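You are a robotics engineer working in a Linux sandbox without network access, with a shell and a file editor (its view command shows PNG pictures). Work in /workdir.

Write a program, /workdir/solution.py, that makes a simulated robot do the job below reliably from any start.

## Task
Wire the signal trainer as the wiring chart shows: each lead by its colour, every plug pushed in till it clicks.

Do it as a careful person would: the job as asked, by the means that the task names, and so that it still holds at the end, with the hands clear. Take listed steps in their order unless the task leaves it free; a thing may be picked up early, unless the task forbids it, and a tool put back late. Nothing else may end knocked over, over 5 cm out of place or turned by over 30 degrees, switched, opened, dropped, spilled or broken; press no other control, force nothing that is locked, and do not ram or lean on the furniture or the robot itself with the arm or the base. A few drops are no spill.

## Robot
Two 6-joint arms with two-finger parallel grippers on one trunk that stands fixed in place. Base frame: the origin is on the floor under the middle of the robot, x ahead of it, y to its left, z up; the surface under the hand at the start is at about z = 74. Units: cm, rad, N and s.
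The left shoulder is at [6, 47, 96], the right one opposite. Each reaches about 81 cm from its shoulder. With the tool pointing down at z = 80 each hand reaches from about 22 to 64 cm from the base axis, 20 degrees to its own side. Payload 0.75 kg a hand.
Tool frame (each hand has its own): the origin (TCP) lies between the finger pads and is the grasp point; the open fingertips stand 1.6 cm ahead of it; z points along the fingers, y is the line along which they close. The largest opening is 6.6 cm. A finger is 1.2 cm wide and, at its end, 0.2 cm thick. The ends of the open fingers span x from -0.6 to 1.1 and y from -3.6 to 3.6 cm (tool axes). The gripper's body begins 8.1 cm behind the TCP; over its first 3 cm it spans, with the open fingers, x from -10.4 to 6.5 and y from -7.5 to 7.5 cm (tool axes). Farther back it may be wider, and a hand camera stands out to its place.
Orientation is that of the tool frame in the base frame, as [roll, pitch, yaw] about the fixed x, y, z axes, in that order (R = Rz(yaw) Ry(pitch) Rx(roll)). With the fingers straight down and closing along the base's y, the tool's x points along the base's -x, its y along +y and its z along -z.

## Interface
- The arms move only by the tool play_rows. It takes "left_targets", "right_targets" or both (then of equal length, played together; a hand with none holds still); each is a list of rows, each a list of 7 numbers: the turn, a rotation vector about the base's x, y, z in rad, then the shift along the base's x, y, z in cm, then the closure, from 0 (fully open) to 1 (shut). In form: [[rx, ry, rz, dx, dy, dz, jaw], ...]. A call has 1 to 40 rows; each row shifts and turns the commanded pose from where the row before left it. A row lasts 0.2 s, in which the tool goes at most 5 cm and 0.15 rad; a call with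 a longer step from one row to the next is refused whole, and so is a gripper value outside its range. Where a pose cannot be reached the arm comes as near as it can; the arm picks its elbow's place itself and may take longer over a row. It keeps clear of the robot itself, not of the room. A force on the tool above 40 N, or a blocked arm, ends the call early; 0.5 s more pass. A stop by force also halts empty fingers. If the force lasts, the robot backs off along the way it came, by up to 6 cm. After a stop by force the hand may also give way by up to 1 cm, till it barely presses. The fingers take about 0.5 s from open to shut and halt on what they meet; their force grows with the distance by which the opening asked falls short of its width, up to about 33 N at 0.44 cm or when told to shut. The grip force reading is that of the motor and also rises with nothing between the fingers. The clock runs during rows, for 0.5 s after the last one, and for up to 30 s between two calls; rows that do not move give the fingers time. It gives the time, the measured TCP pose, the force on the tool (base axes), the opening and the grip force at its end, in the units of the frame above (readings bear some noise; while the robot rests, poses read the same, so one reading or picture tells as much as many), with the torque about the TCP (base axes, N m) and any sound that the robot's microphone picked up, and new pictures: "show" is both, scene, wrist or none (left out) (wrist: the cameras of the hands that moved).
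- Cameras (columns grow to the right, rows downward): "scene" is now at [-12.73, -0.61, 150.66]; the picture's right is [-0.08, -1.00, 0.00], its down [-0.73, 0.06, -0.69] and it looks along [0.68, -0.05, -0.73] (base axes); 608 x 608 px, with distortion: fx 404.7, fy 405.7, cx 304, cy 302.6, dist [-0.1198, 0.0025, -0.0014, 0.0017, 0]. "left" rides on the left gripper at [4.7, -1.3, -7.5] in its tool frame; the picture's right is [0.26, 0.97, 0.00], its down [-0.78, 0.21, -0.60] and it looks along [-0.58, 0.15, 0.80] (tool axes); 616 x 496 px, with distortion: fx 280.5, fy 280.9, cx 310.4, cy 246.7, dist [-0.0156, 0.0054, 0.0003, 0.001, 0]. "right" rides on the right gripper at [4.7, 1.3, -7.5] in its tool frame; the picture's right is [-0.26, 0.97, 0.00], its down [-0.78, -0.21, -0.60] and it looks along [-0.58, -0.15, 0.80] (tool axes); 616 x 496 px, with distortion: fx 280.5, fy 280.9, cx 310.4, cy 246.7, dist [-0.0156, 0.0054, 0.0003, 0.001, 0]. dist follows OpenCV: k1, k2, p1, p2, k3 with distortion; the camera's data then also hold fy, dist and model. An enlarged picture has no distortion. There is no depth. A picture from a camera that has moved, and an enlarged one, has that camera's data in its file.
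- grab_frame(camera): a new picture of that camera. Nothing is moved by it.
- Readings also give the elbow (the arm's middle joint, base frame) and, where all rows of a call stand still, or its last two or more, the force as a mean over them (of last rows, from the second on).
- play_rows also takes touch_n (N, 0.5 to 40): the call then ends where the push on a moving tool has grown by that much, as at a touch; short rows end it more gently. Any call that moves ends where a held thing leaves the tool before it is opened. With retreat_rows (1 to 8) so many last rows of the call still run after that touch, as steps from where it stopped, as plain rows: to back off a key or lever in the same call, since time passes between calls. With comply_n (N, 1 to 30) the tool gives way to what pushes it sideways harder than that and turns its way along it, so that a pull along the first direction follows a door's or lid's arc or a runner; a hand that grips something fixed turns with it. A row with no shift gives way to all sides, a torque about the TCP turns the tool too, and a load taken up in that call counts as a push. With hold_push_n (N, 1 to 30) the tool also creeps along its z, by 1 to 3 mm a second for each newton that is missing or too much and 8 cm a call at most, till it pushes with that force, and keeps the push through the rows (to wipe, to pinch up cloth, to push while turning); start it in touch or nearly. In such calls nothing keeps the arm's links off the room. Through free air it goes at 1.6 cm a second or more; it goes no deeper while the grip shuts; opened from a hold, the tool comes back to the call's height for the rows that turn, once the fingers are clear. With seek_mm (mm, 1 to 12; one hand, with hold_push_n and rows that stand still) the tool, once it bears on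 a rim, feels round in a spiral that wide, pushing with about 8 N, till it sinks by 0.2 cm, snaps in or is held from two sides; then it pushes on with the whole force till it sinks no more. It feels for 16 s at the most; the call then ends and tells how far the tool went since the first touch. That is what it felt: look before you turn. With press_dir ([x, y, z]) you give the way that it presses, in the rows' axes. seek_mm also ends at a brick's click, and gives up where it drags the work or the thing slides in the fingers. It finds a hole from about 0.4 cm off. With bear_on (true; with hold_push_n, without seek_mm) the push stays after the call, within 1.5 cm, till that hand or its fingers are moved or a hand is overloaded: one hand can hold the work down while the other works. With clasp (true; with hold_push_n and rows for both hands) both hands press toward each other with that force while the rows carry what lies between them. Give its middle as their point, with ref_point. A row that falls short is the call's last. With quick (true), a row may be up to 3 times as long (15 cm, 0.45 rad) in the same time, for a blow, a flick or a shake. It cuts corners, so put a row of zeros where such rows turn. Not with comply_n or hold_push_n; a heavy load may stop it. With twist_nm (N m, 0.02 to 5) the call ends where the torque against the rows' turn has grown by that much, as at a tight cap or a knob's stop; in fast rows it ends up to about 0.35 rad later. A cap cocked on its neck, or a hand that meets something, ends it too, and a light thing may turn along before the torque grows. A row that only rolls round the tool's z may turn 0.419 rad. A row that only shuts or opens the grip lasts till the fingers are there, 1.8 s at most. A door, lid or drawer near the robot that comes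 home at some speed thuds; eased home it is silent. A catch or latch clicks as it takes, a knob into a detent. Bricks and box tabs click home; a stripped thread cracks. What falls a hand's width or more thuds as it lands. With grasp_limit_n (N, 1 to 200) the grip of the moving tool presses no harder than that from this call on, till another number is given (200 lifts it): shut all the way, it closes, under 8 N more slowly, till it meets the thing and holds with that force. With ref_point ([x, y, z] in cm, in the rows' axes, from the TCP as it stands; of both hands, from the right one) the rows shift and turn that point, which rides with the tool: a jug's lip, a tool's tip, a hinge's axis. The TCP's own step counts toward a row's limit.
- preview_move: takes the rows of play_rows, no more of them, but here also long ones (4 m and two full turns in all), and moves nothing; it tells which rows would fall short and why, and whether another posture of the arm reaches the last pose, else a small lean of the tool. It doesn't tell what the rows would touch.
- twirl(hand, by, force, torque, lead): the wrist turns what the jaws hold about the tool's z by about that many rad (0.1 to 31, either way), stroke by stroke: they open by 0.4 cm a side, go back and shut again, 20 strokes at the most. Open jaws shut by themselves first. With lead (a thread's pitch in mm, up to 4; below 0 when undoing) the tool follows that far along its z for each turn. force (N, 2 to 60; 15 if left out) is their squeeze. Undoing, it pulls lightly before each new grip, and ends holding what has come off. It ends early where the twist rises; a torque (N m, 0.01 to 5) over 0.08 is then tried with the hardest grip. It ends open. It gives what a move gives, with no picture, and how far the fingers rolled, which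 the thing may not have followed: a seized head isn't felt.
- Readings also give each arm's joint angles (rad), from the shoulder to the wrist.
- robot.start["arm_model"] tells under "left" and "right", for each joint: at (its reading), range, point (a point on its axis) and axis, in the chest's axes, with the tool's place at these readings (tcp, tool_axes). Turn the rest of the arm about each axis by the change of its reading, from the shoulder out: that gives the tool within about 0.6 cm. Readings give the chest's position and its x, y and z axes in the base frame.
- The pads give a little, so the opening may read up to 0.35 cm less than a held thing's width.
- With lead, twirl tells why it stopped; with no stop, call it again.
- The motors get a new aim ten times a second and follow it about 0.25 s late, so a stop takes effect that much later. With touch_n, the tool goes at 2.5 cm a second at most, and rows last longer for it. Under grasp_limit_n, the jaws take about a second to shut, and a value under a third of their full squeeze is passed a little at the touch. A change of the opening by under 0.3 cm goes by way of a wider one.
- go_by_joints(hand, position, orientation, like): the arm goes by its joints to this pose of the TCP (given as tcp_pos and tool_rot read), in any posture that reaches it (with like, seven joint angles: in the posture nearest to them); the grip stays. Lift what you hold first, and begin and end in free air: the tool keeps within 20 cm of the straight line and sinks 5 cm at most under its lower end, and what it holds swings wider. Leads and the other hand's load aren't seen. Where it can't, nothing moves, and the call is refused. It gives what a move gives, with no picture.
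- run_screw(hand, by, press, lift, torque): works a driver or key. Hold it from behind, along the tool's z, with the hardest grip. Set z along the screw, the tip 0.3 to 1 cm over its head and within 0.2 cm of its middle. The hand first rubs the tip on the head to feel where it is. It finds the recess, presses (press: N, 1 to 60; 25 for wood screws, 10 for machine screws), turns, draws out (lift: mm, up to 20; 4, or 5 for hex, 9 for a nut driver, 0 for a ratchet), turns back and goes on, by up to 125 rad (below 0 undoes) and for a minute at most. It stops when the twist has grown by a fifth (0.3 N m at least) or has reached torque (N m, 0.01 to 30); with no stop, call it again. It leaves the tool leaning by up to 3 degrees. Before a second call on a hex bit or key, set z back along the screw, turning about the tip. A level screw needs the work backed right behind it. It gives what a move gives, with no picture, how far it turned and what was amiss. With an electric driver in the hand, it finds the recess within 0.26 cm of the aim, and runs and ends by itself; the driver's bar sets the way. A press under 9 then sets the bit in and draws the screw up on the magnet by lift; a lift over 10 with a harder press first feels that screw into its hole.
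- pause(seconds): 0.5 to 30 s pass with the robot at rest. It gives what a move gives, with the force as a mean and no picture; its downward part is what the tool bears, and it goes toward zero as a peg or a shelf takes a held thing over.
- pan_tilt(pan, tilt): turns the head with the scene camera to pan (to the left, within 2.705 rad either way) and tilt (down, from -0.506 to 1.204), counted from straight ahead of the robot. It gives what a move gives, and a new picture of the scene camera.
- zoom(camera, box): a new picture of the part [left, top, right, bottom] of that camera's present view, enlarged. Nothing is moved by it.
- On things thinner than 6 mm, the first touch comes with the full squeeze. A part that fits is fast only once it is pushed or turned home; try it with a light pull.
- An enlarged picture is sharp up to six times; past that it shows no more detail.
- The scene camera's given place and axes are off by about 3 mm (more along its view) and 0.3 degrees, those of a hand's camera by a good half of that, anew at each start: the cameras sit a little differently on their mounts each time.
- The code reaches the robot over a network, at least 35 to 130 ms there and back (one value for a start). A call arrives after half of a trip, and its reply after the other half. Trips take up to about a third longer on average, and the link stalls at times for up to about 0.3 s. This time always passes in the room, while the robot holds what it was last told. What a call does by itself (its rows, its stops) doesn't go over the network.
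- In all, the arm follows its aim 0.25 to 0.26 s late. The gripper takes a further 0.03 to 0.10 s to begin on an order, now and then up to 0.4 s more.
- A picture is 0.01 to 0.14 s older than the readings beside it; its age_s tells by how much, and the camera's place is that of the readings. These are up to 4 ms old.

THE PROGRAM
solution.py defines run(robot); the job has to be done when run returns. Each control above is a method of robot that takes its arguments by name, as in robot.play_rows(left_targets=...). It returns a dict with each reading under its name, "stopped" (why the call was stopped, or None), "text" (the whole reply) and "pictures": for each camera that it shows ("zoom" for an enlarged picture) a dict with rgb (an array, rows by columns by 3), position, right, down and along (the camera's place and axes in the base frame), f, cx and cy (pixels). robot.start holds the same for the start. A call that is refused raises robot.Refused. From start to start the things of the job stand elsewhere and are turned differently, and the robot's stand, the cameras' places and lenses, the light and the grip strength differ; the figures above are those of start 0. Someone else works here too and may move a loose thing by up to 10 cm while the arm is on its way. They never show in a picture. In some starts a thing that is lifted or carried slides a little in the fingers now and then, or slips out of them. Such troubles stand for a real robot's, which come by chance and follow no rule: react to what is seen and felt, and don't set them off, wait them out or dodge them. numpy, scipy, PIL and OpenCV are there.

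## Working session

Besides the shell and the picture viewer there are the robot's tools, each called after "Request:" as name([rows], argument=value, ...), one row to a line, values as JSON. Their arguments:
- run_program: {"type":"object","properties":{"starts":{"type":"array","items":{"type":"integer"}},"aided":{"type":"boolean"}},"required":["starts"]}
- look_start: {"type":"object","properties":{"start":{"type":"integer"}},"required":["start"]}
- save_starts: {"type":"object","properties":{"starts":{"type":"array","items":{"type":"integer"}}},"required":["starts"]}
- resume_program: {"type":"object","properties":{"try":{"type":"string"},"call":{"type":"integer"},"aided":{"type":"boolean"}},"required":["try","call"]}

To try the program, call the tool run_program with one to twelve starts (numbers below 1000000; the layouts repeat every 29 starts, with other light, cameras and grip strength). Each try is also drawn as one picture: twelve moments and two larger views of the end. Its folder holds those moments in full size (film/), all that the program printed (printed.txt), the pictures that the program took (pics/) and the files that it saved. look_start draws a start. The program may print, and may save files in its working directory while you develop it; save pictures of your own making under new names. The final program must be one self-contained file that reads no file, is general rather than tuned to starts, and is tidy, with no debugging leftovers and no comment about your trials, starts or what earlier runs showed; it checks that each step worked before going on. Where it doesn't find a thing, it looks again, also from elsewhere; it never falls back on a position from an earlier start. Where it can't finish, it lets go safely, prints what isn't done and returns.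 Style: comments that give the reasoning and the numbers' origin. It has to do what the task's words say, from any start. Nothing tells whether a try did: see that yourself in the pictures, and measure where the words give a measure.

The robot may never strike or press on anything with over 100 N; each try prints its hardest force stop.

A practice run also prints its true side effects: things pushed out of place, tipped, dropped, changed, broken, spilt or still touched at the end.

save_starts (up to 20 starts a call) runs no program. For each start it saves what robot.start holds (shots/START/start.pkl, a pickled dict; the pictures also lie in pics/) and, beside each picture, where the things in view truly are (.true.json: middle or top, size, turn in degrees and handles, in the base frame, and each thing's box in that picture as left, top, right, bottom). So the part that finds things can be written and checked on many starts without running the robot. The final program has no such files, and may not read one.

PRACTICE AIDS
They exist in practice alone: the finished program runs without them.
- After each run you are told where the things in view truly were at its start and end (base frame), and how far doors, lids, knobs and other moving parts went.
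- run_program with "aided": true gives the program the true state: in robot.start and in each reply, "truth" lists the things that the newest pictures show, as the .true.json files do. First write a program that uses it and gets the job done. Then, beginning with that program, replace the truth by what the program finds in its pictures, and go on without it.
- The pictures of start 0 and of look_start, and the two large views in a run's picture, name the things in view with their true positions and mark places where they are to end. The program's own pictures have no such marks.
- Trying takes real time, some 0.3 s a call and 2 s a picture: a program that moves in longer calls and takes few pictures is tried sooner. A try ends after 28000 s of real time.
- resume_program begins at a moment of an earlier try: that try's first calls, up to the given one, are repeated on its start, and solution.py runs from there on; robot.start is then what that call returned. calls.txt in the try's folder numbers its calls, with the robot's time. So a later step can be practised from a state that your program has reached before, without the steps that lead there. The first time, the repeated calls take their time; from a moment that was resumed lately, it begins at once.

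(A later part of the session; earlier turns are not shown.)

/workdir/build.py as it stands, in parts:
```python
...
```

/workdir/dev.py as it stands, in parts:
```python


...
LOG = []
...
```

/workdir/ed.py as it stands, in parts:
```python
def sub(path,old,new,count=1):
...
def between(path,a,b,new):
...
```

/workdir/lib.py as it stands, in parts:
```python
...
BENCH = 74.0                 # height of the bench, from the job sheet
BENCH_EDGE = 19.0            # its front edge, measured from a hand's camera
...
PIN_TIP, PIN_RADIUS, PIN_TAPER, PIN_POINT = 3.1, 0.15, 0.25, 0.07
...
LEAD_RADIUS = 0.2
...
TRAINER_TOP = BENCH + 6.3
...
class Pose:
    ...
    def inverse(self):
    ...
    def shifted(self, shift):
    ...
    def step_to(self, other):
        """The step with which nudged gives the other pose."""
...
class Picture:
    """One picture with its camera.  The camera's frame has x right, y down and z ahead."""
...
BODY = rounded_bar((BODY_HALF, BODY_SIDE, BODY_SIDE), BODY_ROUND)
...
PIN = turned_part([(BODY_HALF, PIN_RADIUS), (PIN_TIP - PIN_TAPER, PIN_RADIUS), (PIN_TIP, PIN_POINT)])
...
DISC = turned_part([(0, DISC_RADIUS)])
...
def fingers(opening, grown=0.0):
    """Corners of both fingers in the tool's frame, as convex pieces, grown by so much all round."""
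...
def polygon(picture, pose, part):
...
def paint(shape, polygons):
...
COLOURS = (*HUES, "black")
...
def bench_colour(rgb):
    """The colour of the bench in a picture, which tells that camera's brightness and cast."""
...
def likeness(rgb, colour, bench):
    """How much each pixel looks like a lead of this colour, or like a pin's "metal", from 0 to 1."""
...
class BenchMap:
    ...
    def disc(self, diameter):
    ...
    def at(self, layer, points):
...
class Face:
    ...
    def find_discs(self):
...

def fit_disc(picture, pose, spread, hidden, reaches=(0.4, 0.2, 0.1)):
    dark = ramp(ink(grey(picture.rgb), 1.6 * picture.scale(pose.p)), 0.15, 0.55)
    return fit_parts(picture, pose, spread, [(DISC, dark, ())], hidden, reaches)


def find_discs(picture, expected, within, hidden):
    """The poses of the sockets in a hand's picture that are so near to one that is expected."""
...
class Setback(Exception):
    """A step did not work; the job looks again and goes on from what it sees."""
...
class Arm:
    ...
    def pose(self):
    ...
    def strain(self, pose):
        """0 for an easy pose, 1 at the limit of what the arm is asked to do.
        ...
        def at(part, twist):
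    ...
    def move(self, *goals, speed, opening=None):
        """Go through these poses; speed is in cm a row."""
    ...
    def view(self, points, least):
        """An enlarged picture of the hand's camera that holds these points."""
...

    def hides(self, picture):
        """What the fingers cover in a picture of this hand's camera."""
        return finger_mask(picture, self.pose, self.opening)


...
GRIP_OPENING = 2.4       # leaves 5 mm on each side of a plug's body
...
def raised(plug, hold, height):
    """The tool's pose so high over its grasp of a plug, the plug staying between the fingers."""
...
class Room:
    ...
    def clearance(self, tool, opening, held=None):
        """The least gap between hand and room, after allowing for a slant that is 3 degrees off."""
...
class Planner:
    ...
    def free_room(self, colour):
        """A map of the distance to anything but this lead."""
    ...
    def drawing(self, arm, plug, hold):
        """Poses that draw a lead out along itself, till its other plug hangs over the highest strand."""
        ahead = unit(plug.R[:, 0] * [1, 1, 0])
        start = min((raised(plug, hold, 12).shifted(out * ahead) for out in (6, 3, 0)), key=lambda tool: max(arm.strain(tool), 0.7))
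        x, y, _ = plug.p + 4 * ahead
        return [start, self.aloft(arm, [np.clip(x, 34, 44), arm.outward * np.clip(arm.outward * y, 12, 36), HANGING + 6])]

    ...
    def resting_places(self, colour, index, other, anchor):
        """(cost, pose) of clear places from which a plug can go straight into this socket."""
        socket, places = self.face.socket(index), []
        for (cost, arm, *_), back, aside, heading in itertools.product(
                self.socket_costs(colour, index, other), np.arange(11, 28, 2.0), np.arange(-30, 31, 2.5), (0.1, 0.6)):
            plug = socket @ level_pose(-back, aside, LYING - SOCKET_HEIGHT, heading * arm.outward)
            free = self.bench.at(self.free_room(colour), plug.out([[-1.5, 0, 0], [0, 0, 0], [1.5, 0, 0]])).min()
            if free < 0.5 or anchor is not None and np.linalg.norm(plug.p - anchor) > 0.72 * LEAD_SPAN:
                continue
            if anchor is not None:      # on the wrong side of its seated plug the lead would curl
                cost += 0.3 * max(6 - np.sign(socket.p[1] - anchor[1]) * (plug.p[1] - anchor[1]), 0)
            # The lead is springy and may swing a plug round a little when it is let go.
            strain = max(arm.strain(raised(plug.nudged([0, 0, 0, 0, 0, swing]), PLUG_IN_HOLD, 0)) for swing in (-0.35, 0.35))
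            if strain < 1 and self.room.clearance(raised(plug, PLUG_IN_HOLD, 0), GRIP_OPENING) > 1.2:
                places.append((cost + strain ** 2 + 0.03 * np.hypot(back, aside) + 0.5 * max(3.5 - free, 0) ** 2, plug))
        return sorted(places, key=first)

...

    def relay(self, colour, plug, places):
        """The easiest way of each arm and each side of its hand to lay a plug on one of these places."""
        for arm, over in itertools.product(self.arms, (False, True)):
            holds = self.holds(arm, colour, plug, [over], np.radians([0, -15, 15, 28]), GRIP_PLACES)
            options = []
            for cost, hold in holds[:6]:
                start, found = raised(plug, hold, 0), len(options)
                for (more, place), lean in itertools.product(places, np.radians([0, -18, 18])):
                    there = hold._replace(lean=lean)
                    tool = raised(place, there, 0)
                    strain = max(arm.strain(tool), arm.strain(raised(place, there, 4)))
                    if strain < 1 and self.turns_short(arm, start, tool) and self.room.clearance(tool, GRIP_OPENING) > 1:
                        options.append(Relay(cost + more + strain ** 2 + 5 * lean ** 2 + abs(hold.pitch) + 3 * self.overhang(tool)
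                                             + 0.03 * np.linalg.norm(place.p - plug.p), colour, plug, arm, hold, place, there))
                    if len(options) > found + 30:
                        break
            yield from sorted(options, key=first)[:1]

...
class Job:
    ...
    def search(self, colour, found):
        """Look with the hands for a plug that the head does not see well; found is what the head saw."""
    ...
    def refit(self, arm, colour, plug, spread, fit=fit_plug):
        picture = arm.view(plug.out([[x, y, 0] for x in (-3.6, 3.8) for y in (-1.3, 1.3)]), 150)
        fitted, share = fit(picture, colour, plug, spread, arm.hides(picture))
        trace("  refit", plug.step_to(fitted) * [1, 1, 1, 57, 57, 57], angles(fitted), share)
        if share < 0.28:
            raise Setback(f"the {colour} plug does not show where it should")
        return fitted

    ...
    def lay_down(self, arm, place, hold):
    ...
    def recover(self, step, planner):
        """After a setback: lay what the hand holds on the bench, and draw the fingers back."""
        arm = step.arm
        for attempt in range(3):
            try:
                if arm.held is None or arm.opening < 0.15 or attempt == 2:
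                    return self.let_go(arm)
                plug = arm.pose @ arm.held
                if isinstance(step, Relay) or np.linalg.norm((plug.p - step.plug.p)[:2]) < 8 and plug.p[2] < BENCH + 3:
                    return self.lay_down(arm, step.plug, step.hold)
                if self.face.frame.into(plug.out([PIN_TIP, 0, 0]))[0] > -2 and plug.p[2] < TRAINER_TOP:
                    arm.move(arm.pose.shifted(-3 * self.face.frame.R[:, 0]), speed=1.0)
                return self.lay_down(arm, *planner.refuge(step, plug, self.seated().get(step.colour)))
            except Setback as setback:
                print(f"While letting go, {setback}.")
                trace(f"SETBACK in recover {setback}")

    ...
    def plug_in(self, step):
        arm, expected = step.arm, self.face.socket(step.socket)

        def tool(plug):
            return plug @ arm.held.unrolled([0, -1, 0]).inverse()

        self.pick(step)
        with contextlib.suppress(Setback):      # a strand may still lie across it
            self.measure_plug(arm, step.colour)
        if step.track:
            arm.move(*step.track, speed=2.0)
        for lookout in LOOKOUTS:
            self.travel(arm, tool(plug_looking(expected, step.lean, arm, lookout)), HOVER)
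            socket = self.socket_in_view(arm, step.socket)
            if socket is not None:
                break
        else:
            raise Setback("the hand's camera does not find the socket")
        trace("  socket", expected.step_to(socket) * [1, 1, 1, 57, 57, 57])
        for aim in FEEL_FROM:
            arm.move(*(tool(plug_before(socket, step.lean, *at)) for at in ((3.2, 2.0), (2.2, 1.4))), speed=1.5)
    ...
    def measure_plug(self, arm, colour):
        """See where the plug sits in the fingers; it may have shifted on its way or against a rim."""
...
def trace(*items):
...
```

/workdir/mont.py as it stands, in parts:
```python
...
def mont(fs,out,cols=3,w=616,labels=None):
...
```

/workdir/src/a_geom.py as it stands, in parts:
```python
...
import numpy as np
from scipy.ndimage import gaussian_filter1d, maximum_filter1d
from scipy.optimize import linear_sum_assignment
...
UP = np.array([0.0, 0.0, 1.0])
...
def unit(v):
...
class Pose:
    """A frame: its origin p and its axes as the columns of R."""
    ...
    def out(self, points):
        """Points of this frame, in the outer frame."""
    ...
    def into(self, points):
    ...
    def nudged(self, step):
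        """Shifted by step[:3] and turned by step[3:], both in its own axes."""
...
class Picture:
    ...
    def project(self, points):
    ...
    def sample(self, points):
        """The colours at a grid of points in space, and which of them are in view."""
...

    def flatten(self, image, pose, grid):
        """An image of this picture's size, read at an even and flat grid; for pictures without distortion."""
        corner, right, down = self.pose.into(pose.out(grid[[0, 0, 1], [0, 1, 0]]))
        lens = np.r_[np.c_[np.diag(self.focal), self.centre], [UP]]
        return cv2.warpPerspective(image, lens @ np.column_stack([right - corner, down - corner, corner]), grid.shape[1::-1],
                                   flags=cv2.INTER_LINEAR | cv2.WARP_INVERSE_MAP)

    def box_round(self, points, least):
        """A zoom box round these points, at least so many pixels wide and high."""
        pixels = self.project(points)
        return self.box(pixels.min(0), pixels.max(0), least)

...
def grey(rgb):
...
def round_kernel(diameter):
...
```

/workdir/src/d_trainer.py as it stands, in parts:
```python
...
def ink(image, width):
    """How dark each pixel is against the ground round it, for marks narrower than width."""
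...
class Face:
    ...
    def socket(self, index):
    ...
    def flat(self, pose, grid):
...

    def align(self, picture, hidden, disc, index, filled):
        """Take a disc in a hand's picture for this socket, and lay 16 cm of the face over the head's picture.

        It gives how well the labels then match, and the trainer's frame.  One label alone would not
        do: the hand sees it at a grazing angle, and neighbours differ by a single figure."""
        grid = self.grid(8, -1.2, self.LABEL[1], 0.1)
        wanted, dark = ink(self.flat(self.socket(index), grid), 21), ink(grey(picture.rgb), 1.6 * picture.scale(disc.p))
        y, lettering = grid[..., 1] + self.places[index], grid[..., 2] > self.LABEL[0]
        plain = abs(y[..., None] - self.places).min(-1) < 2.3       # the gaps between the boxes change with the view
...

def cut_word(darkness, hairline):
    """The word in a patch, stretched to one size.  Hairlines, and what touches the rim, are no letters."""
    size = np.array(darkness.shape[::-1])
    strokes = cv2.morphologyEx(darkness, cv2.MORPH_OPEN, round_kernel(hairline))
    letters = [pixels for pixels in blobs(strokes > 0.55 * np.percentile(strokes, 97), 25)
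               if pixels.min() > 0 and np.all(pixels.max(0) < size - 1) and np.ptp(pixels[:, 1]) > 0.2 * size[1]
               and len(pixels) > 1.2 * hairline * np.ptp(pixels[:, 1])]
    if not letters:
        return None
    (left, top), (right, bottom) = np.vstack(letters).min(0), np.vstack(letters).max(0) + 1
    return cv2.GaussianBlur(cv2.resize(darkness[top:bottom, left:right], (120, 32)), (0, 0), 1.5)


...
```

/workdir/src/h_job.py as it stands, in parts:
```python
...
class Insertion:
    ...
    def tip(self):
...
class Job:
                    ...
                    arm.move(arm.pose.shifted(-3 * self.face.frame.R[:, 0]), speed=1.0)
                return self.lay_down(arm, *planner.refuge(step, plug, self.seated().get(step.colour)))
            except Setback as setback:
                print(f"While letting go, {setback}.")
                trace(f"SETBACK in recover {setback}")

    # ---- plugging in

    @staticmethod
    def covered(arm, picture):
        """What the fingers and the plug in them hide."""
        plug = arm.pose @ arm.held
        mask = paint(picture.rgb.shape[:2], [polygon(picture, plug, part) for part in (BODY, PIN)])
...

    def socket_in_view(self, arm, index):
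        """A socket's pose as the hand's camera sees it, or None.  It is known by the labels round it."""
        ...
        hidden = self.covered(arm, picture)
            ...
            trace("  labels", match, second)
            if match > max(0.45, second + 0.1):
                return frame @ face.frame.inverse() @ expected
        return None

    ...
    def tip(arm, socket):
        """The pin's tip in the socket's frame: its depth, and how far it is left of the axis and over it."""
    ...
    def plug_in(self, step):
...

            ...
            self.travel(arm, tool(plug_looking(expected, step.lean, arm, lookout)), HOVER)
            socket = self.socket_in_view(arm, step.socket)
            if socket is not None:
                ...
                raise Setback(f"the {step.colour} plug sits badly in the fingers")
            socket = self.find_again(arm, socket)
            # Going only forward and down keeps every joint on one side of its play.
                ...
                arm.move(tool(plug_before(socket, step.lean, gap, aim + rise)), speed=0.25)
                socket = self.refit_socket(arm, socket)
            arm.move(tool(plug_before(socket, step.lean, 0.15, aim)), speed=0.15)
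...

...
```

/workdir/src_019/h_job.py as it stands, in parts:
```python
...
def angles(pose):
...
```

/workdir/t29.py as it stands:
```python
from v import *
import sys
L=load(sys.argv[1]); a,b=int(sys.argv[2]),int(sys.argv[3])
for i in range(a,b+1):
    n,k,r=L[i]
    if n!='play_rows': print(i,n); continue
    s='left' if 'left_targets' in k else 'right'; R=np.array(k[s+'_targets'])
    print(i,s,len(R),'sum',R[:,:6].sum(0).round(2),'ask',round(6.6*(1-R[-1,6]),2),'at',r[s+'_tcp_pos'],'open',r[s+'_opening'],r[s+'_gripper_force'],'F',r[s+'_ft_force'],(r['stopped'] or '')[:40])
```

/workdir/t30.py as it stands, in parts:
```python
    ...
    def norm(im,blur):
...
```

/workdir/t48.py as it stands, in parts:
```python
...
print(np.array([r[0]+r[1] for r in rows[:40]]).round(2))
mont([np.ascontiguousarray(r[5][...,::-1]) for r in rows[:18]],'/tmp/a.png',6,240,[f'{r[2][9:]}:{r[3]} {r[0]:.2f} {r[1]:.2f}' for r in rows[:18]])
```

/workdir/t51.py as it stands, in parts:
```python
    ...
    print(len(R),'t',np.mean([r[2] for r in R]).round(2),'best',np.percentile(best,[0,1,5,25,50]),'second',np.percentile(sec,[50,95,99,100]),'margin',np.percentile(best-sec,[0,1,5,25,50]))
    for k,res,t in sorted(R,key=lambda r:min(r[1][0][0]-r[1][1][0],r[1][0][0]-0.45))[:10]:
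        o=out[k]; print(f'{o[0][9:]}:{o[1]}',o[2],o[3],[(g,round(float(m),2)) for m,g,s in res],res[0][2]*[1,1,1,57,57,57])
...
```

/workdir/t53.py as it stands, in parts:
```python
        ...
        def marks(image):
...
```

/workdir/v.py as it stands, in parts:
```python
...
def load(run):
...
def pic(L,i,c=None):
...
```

```bash
cd /workdir && python3 - <<'E'
from ed import *
between('src/a_geom.py','    def flatten(self','    def box_round(self','''    def homography(self, pose, grid):
        """The matrix that takes (column, row, 1) of an even, flat grid to that point in the camera's frame."""
        corner, right, down = self.pose.into(pose.out(grid[[0, 0, 1], [0, 1, 0]]))
        return np.column_stack([right - corner, down - corner, corner])

''')
between('src/d_trainer.py','    def align(self','def cut_word','''    def marks(self, image):
        """The letters and discs in a flat picture of the face, without its soft shadows."""
        strokes, discs = (ink(image, width / self.CELL) for width in (0.6, 2.1))
        return cv2.GaussianBlur(np.where(discs > 0.3, discs, strokes), (0, 0), 1)

    def align(self, picture, hidden, disc, index, filled):
        """Take a disc in a hand's picture for this socket, and lay 16 cm of the face over the head's picture.

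        It gives how well the labels then match, and the trainer's frame.  One label alone would not
        do: the hand sees it at a grazing angle, and neighbours differ by a single figure."""
        wide, grid = self.grid(11, -2.6, 4.6, self.CELL), self.grid(8, -1.2, self.LABEL[1], 0.1)
        seen = self.marks(grey(picture.sample(disc.out(wide))[0]))
        shown = cv2.remap(np.uint8(hidden == 0), np.float32(picture.project(disc.out(wide))), None, cv2.INTER_NEAREST)
        shown, to_wide = cv2.erode(shown, round_kernel(7)), np.linalg.inv(picture.homography(disc, wide))
        # What may be off, and how far: the disc's distance, which its size tells only roughly, its
        # place in the picture, and the face's turn, which comes from the arm's readings.
        eye = disc.into(picture.pose.p)
        across = unit(np.cross(eye, UP))
        doubts = block_diag([0.15 * eye, 0.1 * across, 0.1 * np.cross(unit(eye), across)], 0.07 * np.eye(3))

        def laid(image, errors):
            warp = to_wide @ picture.homography(disc.nudged(errors @ doubts), grid)
            return cv2.warpPerspective(image, warp, grid.shape[1::-1], flags=cv2.INTER_LINEAR | cv2.WARP_INVERSE_MAP)

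        wanted = laid(self.marks(self.flat(self.socket(index), wide)), np.zeros(6))
        # The gaps between the boxes and the seated plugs are not flat, and change with the view.
        apart = abs(grid[..., 1:2] + self.places[index] - self.places)
        lettering = grid[..., 2] > self.LABEL[0]
        plain = (apart.min(-1) < 2.3) & (lettering | np.all(apart[..., list(filled)] > 1.6, axis=-1))

        def match(errors, blur, part):
            used = part & (laid(shown, errors) > 0)
            return pattern(laid(seen, errors), blur, used) @ pattern(wanted, blur, used)

        def refined(errors):
            for blur in np.repeat([2.5, 1.5, 0.8], 3):
                used = plain & (laid(shown, errors) > 0)
                now, goal = pattern(laid(seen, errors), blur, used), pattern(wanted, blur, used)
                slopes = np.array([pattern(laid(seen, errors + nudge), blur, used) - now for nudge in 0.04 * np.eye(6)]) / 0.04
                # Dividing by the match makes up for how much a poor one shortens the step.
                pull = slopes @ (goal / max(now @ goal, 0.4) - now) - 0.01 * errors
                errors = errors + np.linalg.solve(slopes @ slopes.T + 0.01 * np.eye(6), pull)
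            return errors

        # Letters repeat, so the fit has to begin near the truth.
        starts = np.array(list(itertools.product(
            np.linspace(-1.6, 1.4, 12), [0], [0], np.linspace(-1.7, 1.7, 7), (-0.6, 0.6), (-0.7, 0.7))))
        fits = map(refined, sorted(starts, key=lambda errors: match(errors, 2.0, plain))[-2:])
        score, errors = max(((match(errors, 0.6, plain & lettering), errors) for errors in fits), key=first)
        return score, disc.nudged(errors @ doubts) @ Pose([0, -self.places[index], 0], np.eye(3))


def pattern(image, blur, used):
    """The used pixels of a blurred image, scaled so that the product of two such is their correlation."""
    values = cv2.GaussianBlur(image * used, (0, 0), blur)[used]
    values -= values.sum() / max(len(values), 1)
    return values / (np.linalg.norm(values) + 1e-6)


''')
sub('src/a_geom.py','from scipy.ndimage','from scipy.linalg import block_diag\nfrom scipy.ndimage')
s=open('t51.py').read()
s=s.replace("key=lambda r:min(r[1][0][0]-r[1][1][0],r[1][0][0]-0.45))[:10]","key=lambda r:-max((1-r[1][0][0])/(1-r[1][1][0]),(1-r[1][0][0])*3))[:14]")
s+="    pickle.dump(R,open('/tmp/R.pkl','wb'))\n"
open('t51.py','w').write(s)
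E
python3 build.py && time python3 t51.py 1
```

```text
370 t 1.91 best [0.17 0.94 0.97 0.99 0.99] second [0.53 0.77 0.87 0.91] margin [0.08 0.13 0.22 0.3  0.45]
107:377 8 left [(7, 0.17), (9, -0.09), (8, -0.13)] [ 2.78 -3.01 -1.72  5.8   4.39  5.23]
84:288 9 right [(9, 0.91), (10, 0.46), (8, 0.3)] [ 0.32  0.73  1.25 -2.54 -3.42  3.75]
11:130 6 right [(6, 0.94), (5, 0.69), (7, 0.63)] [-0.66  0.86  0.62  2.31 -0.28 -2.1 ]
9:138 6 right [(6, 0.95), (5, 0.72), (7, 0.66)] [-0.35  1.11  0.91  2.29 -1.09 -0.78]
102:322 6 right [(6, 0.94), (5, 0.68), (7, 0.64)] [-0.98 -0.35  0.23  1.14 -0.29 -0.52]
1:110 6 right [(6, 0.95), (5, 0.69), (7, 0.65)] [-0.3   0.05 -0.14  2.06  1.   -3.56]
61:357 8 right [(8, 0.95), (7, 0.66), (9, 0.22)] [ 0.49 -1.94 -0.18  0.56  1.28 -3.6 ]
48:398 4 right [(4, 0.95), (3, 0.52), (5, 0.51)] [ 0.05  0.16 -0.03 -2.76 -0.93  1.16]
106:504 5 left [(5, 0.96), (6, 0.73), (4, 0.63)] [-0.73 -0.54 -0.18  4.95 -3.   -5.99]
18:146 10 right [(10, 0.96), (9, 0.53)] [ 0.14 -1.63 -0.22  0.67  1.23 -4.02]
6:134 6 right [(6, 0.96), (5, 0.69), (7, 0.67)] [-0.43 -0.13  0.16 -0.21 -0.04  1.8 ]
106:555 1 left [(1, 0.96), (0, 0.46), (2, 0.44)] [ 0.05 -0.23  0.07  3.59 -0.63 -6.79]
18:104 6 right [(6, 0.96), (5, 0.66), (7, 0.65)] [ 0.41 -1.4  -0.49  1.    2.64 -3.68]
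58:72 10 right [(10, 0.96), (9, 0.5)] [ 0.34 -1.17 -0.02  0.1  -0.36 -2.27]
[[-1.49 -3.01 -1.72 -3.64 -3.68 -6.85]
 [-1.28 -2.43 -1.12 -3.37 -3.37 -6.47]
 [ 1.04  1.83  1.02  4.33  4.2   6.11]
 [ 2.78  2.4   1.25  5.8   5.18  6.81]]
real	6m4.967s
user	9m48.119s
sys	0m20.327s
```

```bash
cd /workdir && python3 - <<'E'
from ed import *
sub('src/h_job.py','''            if match > max(0.45, second + 0.1):
''','''            # The right labels match by over 0.9; a neighbour's can too, but with far more left over.
            if 1 - match < min(0.15, (1 - second) / 2):
''')
E
python3 build.py; cat tr.py; python3 tr.py 020_start103 340 385; python3 - <<'E'
from t50 import *
R=pickle.load(open('/tmp/R.pkl','rb')); np.set_printoptions(precision=2,suppress=True)
for k,res,t in R:
    o=out[k]
    if o[0]=='020_start103' and 340<o[1]<385: print(o[1],res[0][0],res[0][2]*[1,1,1,57,57,57])
E
cat t42.py | head -40
```

```text
import sys,re
run,a,b=sys.argv[1],int(sys.argv[2]),int(sys.argv[3])
for l in open(f'/workdir/runs/{run}/trace.txt'):
    m=re.match(r'\[(\d+)\]',l)
    if m and a<=int(m[1])<=b and not re.search('lower|seated',l): print(re.sub(r' +',' ',l.rstrip())[:170])
[341] SETBACK the green plug is not where the head saw it
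[343] travel right [ 30. -42. 100.] [-6.25]
[346] PLUGS red:0.90(34 -34 -90),0.88(36 9 90) yellow:0.96(27 -2 90),0.93(29 -46 -90) green:0.78(44 -38 -80)
[346] PLAN Direct green [ 43.88 -37.88 74.65] -80.0 right [ 1. 0.49 0. -0.7 0. ] cost 1.16 10 0.26
[346] travel right [ 43.63 -36.49 84.49] [-6.25]
[348] hover fit 0.87 [ 42.03 -38.21 74.43] [-32.1 -0.7 -73.5] 0.91
[350] refit [ 0.68 -0.09 0.08 -21.13 8.19 6.3 ] [-53.4 9.6 -74.4] 0.85
[361] refit [-0.01 0.01 0.12 -6.81 -4.33 2.79] [-59.4 9.6 -69.2] 0.81
[361] grasp miss [ 0.02 -0.11 0.2 ]
[362] gripped 1.16
[364] refit [ 0.04 -0.07 0.02 -0.14 -1.38 -1.2 ] [ -0.1 8.3 -75.4] 0.66
[364] travel right [ 47.52 -35.6 84.41] [-3.62]
[366] labels 0.9628996 0.36226833
[366] socket [-1.46 -1.8 -0.86 1.66 1.74 -5.4 ]
[368] refit [-0.04 -0.02 -0.14 1.68 0.3 0.3 ] [-12.7 3. -5.5] 0.65
[369] SETBACK the socket does not show where it should
[369] travel right [ 43.23 -25.5 78.49] [-0.03]
[379] travel right [ 30. -42. 100.] [-5.42]
[382] PLUGS red:0.89(34 -34 -90),0.89(36 9 90) yellow:0.96(27 -2 90),0.93(29 -46 -90) green:0.88(45 -25 -20)
[382] PLAN Direct green [ 45.38 -24.62 74.65] -20.0 right [1. 0.49 0.17 0. 0. ] cost 1.19 10 0.26
[382] travel right [ 45.31 -22.74 84.57] [-5.14]
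[384] hover fit 0.81 [ 43.59 -25.84 73.62] [ -0.6 -0.9 -20.8] 0.95
366 0.99437135 [-1.49 -1.79 -0.77  1.76  1.69 -5.4 ]
from v import *
import glob,os,time
for r in sorted(sum((glob.glob('runs/'+g) for g in sys.argv[1:]),[])):
    try: L=load(r[5:])
    except Exception as e: print(r,e); continue
    if not L: print(r,'no log'); continue
    t=[l[2]['time_s'] for l in L if 'time_s' in l[2]]
    npic=sum(len(l[2].get('pictures',{})) for l in L)
    t0=os.path.getmtime(r+'/solution.py'); t1=os.path.getmtime(r+'/trace.txt')
    print(r[5:],'done' if os.path.exists(r+'/film.png') else 'DIED','calls',len(L)-1,'sim',t[-1],'pics',npic,'real %.0f'%(t1-t0),time.strftime('%H:%M:%S',time.gmtime(t1)),L[-1][0],'| printed:',open(r+'/printed.txt').read()[-100:].replace('\n',' / ') if not os.path.exists(r+'/film.png') else '')
```

```bash
cd /workdir && cat > t54.py <<'E'
from lib import *
import glob,re
from v import load,pic
from mont import mont
np.set_printoptions(precision=2,suppress=True,linewidth=200)
rows=[]
for r in sorted(glob.glob('runs/01[789]_*')+glob.glob('runs/02*_*')):
    for l in open(r+'/trace.txt'):
        if 'PLAN' in l: plan=l
        if ' socket [' in l: so=list(map(float,re.search(r'socket \[([^\]]*)\]',l)[1].split())); fresh=True
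        if ' found ' in l and fresh:
            fresh=False
            rows.append((list(map(float,re.search(r'found \[([^\]]*)\]',l)[1].split()))[:3],list(map(float,re.search(r'tip \[([^\]]*)\]',l)[1].split())),so,r[5:],l.split()[0],int(plan.split()[-2]),'left' if ' left ' in plan else 'right'))
A=np.array([r[0] for r in rows]); print(len(A)); print(np.percentile(A,[0,1,5,50,95,99,100],axis=0))
T=np.array([r[1] for r in rows]); print(np.percentile(T,[0,1,5,50,95,99,100],axis=0))
for r in sorted(rows,key=lambda r:-np.abs(r[0]).max())[:10]: print(r)
L=load('020_start103'); mont([np.ascontiguousarray(pic(L,i)['rgb'][...,::-1]) for i in (366,368,369)],'/tmp/a.png',3,400)
E
python3 t54.py; python3 t29.py 020_start103 364 370
```

```text
394
[[-0.6  -0.8  -0.92]
 [-0.4  -0.52 -0.65]
 [-0.23 -0.37 -0.45]
 [ 0.09 -0.05 -0.1 ]
 [ 0.35  0.31  0.4 ]
 [ 0.48  0.51  0.64]
 [ 0.69  0.79  1.05]]
[[-3.42 -0.87  0.27]
 [-3.26 -0.66  0.47]
 [-2.99 -0.44  0.79]
 [-2.54 -0.01  1.5 ]
 [-2.09  0.58  2.17]
 [-1.88  0.74  2.52]
 [-1.51  0.88  3.18]]
([-0.11, -0.22, 1.05], [-2.15, 0.22, 0.27], [0.42, -1.92, -2.0, 0.86, 4.25, -4.73], '019_start71', '[329]', 9, 'right')
([-0.6, 0.51, 0.94], [-1.78, -0.87, 0.61], [-0.26, -1.06, -1.29, -0.24, 0.96, 1.37], '018_start51', '[299]', 0, 'left')
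([0.12, -0.35, -0.92], [-2.55, 0.08, 2.4], [-0.71, -1.51, 1.34, -2.1, -1.03, 1.48], '019_start58', '[124]', 5, 'left')
([-0.1, -0.27, -0.84], [-2.38, -0.19, 2.38], [-0.38, -1.45, 1.22, -1.86, -1.4, 1.75], '019_start58', '[206]', 4, 'left')
([0.15, -0.8, 0.05], [-3.18, 0.88, 1.14], [0.13, -0.22, -0.2, 3.64, -0.65, -6.79], '020_start106', '[558]', 1, 'left')
([-0.42, 0.79, 0.22], [-2.53, -0.64, 0.53], [0.49, 0.72, 0.82, -2.87, -3.34, 3.64], '019_start84', '[291]', 9, 'right')
([-0.28, 0.13, 0.7], [-2.01, 0.09, 0.68], [0.9, 0.53, -0.33, -1.72, -0.09, 1.93], '018_start48', '[272]', 9, 'right')
([0.69, -0.47, 0.15], [-3.42, -0.02, 1.5], [-0.5, -1.91, -0.74, 3.51, 3.43, -4.46], '018_start50', '[151]', 10, 'right')
([0.11, -0.07, -0.69], [-2.78, -0.33, 2.24], [0.67, 1.16, -0.12, -2.43, 2.7, 5.54], '018_start52', '[32]', 5, 'left')
([0.04, -0.21, 0.68], [-2.25, -0.25, 0.85], [-0.89, -1.0, -1.89, 1.82, 2.96, -4.97], '017_start8', '[443]', 9, 'right')
364 zoom
365 right 16 sum [-0.31 -0.01  1.33  5.41  2.46  5.77] ask 0.0 at [47.91, -35.61, 84.82] open 1.16 32.9 F [5.4, 2.6, -0.5] 
366 zoom
367 right 6 sum [-0.01  0.03 -0.1  -1.61 -1.76 -6.99] ask 0.0 at [45.96, -37.36, 78.22] open 1.16 33.1 F [-6.2, -1.4, 3.9] 
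368 zoom
369 zoom
370 right 14 sum [ 0.22 -0.16 -0.52 -2.5  12.41  0.53] ask 0.0 at [43.7, -25.26, 78.74] open 1.16 33.2 F [-4.1, -4.2, 4.7] 
```

View /tmp/a.png

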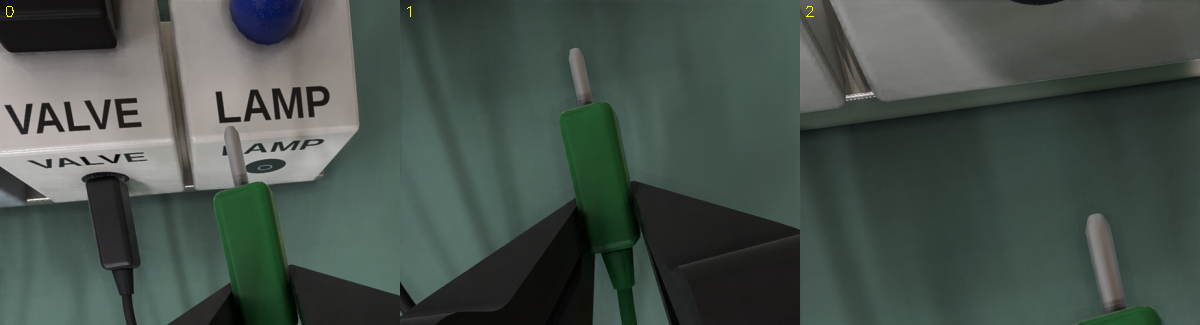

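```bash
cd /workdir && python3 - <<'E'
from ed import *
between('src/h_job.py','    def socket_in_view(self','    @staticmethod\n    def tip(','''    def socket_in_view(self, arm, index, expected):
        """A socket's pose as the hand's camera sees it, or None.  It is known by the labels round it."""
        face = self.face
        picture = arm.view(expected.out([[x, y, z] for x in (-2, 2) for y in (-5, 5) for z in (-1, 3)]), 280)
        hidden = self.covered(arm, picture)
        for disc in find_discs(picture, expected, 4.5, hidden):
            fits = [face.align(picture, hidden, disc, guess, self.filled)
                    for guess in range(len(face.places)) if abs(guess - index) <= 1]
            (second, _), (match, frame) = sorted(fits, key=first)[-2:]
            trace("  labels", match, second)
            # The right labels match by over 0.9; a neighbour's can too, but with far more left over.
            if 1 - match < min(0.15, (1 - second) / 2):
                return frame @ face.frame.inverse() @ face.socket(index)
        return None

    def find_again(self, arm, index, socket):
        """A disc within a third of the way to the next is the same one; otherwise the labels decide."""
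        picture = arm.view(socket.out(DISC * 3), 150)
        found = next(find_discs(picture, socket, 1.5, self.covered(arm, picture)), None)
        found = found or self.socket_in_view(arm, index, socket)
        if found is None:
            raise Setback("the socket does not show where it should")
        trace("  found", socket.step_to(found) * [1, 1, 1, 57, 57, 57], "tip", self.tip(arm, found))
        return found

    def refit_socket(self, arm, index, socket):
        picture = arm.view(socket.out(DISC * 1.5), 105)
        fitted, share = fit_disc(picture, socket, [0.2, 0.2, 0.2, 0.005, 0.02, 0.02], self.covered(arm, picture))
        trace("  disc", socket.step_to(fitted)[:3], share, "tip", self.tip(arm, fitted), angles(fitted.inverse() @ arm.pose @ arm.held))
        return fitted if share > 0.4 else self.find_again(arm, index, socket)

''')
sub('src/h_job.py','self.socket_in_view(arm, step.socket)','self.socket_in_view(arm, step.socket, expected)')
sub('src/h_job.py','socket = self.find_again(arm, socket)','socket = self.find_again(arm, step.socket, socket)')
sub('src/h_job.py','socket = self.refit_socket(arm, socket)','socket = self.refit_socket(arm, step.socket, socket)')
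s=open('t48.py').read().replace("rows[:18]],'/tmp/a.png',6,240","rows[:4]],'/tmp/a.png',4,380").replace("for r in rows[:18]])","for r in rows[:4]])\nprint([(r[2],r[3]) for r in rows[:4]])")
open('t48.py','w').write(s)
E
python3 build.py; python3 t48.py
```

```text
[0.66 0.58 0.2  0.1  0.   0.   0.   0.   0.   0.   0.   0.   0.   0.
 0.   0.   0.   0.   0.   0.   0.   0.   0.   0.   0.   0.   0.   0.
 0.   0.   0.   0.   0.   0.   0.   0.   0.   0.   0.   0.  ]
[('020_start101', 229), ('018_start51', 336), ('020_start101', 542), ('020_start101', 267)]
```

View /tmp/a.png

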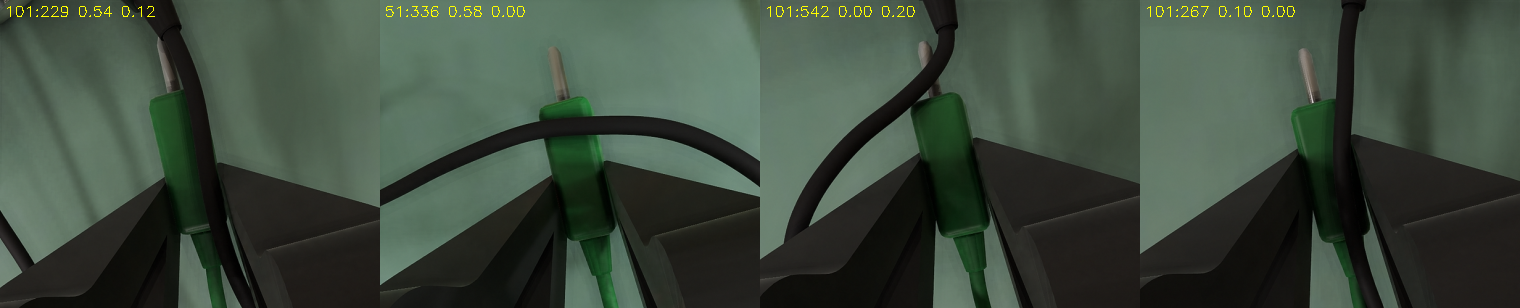

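```bash
cd /workdir && python3 - <<'E'
from ed import *
sub('src/e_near.py','def fit_disc(','''def strand_on_plug(picture, colour, plug, tool, opening):
    """Whether another lead covers some of a held plug.  The plug's own dark edges are thinner than a strand."""
    shape, scale, bench = picture.rgb.shape[:2], picture.scale(plug.p), bench_colour(picture.rgb)
    foreign = np.max([likeness(picture.rgb, other, bench) for other in COLOURS if other != colour], axis=0) > 0.6
    foreign &= paint(shape, [polygon(picture, tool, piece) for piece in fingers(opening, 0.15)]) == 0
    strands = cv2.morphologyEx(np.uint8(foreign), cv2.MORPH_OPEN, round_kernel(1.65 * LEAD_RADIUS * scale))
    body, pin = (paint(shape, [polygon(picture, plug, part)]) for part in (BODY, PIN))
    return np.sum(strands & (cv2.erode(body, round_kernel(0.15 * scale)) | pin)) > 0.05 * scale ** 2


def fit_disc(''')
sub('src/g_plan.py','''        ahead = unit(plug.R[:, 0] * [1, 1, 0])
''','''        ahead = plug.R[:, 0] * [0, 1, 0]      # never toward the trainer
''')
sub('src/g_plan.py','''    def relay(self, colour, plug, places):''','''    def aside(self, step):
        """The clearest place a little behind where a plug lay, which gets it out from under a strand."""
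        places = [(-1, step.plug)]
        for back, side in ((3, 4.5), (3, -4.5), (6, 3.5), (6, -3.5), (6, 0)):
            place = step.plug.nudged([-back, side, 0, 0, 0, 0])
            tool = raised(place, step.hold, 0)
            if step.arm.strain(tool) < 1 and self.room.clearance(tool, GRIP_OPENING) > 0.5 and place.p[0] > BENCH_EDGE + 5:
                places.append((self.clear_round(step.colour, place), place))
        return max(places, key=first)[1]

    def relay(self, colour, plug, places):''')
sub('src/g_plan.py','''            free = self.bench.at(self.free_room(colour), plug.out([[-1.5, 0, 0], [0, 0, 0], [1.5, 0, 0]])).min()
''','''            free = self.clear_round(colour, plug)
''')
sub('src/g_plan.py','''    @staticmethod
    def aloft(''','''    def clear_round(self, colour, plug):
        return self.bench.at(self.free_room(colour), plug.out([[-1.5, 0, 0], [0, 0, 0], [1.5, 0, 0]])).min()

    @staticmethod
    def aloft(''')
sub('src/h_job.py','''                if isinstance(step, Relay) or np.linalg.norm((plug.p - step.plug.p)[:2]) < 8 and plug.p[2] < BENCH + 3:
                    return self.lay_down(arm, step.plug, step.hold)
                if self.face.frame.into(plug.out([PIN_TIP, 0, 0]))[0] > -2 and plug.p[2] < TRAINER_TOP:
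                    arm.move(arm.pose.shifted(-3 * self.face.frame.R[:, 0]), speed=1.0)
''','''                if self.face.frame.into(plug.out([PIN_TIP, 0, 0]))[0] > -2 and plug.p[2] < TRAINER_TOP:
                    arm.move(arm.pose.shifted(-3 * self.face.frame.R[:, 0]), speed=1.0)
                if isinstance(step, Relay) or np.linalg.norm(plug.p - step.plug.p) < 9:
                    return self.lay_down(arm, planner.aside(step), step.hold)
''')
sub('src/h_job.py','''        with contextlib.suppress(Setback):      # a strand may still lie across it
            self.measure_plug(arm, step.colour)
''','''        self.measure_plug(arm, step.colour)
        held = arm.pose @ arm.held
        if strand_on_plug(arm.plug_view(held), step.colour, held, arm.pose, arm.opening):
            raise Setback(f"another lead came up on the {step.colour} plug")
''')
sub('src/h_job.py','''        picture = arm.view(plug.out([[x, y, 0] for x in (-3.6, 3.8) for y in (-1.3, 1.3)]), 150)
''','''        picture = arm.plug_view(plug)
''')
sub('src/f_arm.py','''    def hides(self''','''    def plug_view(self, plug):
        return self.view(plug.out([[x, y, 0] for x in (-3.6, 3.8) for y in (-1.3, 1.3)]), 150)

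    def hides(self''')
E
python3 build.py; python3 undef.py lib.py; cat t38.py; time python3 t38.py 019_start63 | tail -20
python3 - <<'E'
from lib import *
import pickle
n=0
for run,i,c,d,tool,op,plug,share in pickle.load(open('/tmp/lift.pkl','rb')):
    p=Picture({**d,'rgb':cv2.imdecode(np.frombuffer(d['rgb'],np.uint8),1)})
    if strand_on_plug(p,c,Pose(*plug),Pose(*tool),op): print(run,i)
    n+=1
print(n)
E
```

```text
undefined {}
unused []
long lines [(1115, 135), (1175, 132), (1191, 132), (1596, 136), (1673, 179), (1741, 145), (1742, 135)]
# new planner at logged moments
from t33 import *
run=sys.argv[1]; L,face=setup(run)
idx=list(map(int,sys.argv[2:])) or [int(re.match(r'\[(\d+)',l)[1]) for l in open(f'runs/{run}/trace.txt') if 'PLAN' in l]
for i in idx:
    job,pl,plugs,sockets=planner_at(run,L,face,i); t=time.time(); print(i,end=' ')
    pl.next_step(plugs,sockets,job.seated()); print('     %.1fs'%(time.time()-t))
     6.2s
148 PLAN Direct black [ 35.62 -24.88  74.65] -50.0 right [1.   0.49 0.   0.   0.  ] cost 0.12 9 0.09
     1.7s
193 PLAN Relay green [41.12 -8.38 74.65] -100.0 right [0. 0. 0. 0. 0.] cost 2.47 [40.79 -7.13 74.65] -5.8 0.0
     4.5s
220 PLAN Direct green [40.88 -7.25 74.65] -20.0 right [1.   0.49 0.   0.   0.  ] cost 1.35 6 -0.17
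  track [40. -9. 87.] [ 40. -12. 128.] [ 43. -31. 122.] [43.  1. 91.] [0.03 0.7  0.   0.5 ]
     1.8s
267 PLAN Direct green [ 38.25 -30.5   74.65] -50.0 right [1.   0.49 0.   0.   0.  ] cost 0.35 10 0.17
     1.3s
312 PLAN Direct red [37.12 24.25 74.65] 90.0 left [1.   0.49 0.   0.   0.  ] cost 0.88 4 0.17
  track [37. 30. 87.] [ 36.  28. 128.] [ 37.  35. 123.] [37.  5. 94.] [0.   0.03 0.04 0.  ]
     1.5s
359 PLAN Direct red [29.75 26.62 74.65] 60.0 left [ 1.    0.49 -0.17  0.    0.  ] cost 0.68 0 -0.17
     0.6s
401 PLAN Direct yellow [28.5  13.62 74.65] 90.0 left [1.   0.49 0.   0.   0.  ] cost 0.25 3 0.09
  track [28. 19. 87.] [ 33.  18. 128.] [ 37.  31. 123.] [37.  3. 96.] [0.   0.36 0.   0.06]
     0.9s
447 PLAN Direct yellow [28.75 22.12 74.65] 60.0 left [ 1.    0.49 -0.17  0.    0.  ] cost 0.3 2 -0.09
     0.1s
018_start51 336
020_start101 229
020_start101 267
020_start101 542
289
real	1m8.551s
user	1m8.438s
sys	0m0.391s
```

```bash
cd /workdir && cp -r src src_021 && python3 build.py dev.py && python3 undef.py solution.py
```

```text
undefined {}
unused ['time']
long lines [(1115, 135), (1175, 132), (1191, 132), (1596, 136), (1673, 179), (1741, 145), (1742, 135), (1760, 143), (1766, 141)]
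```

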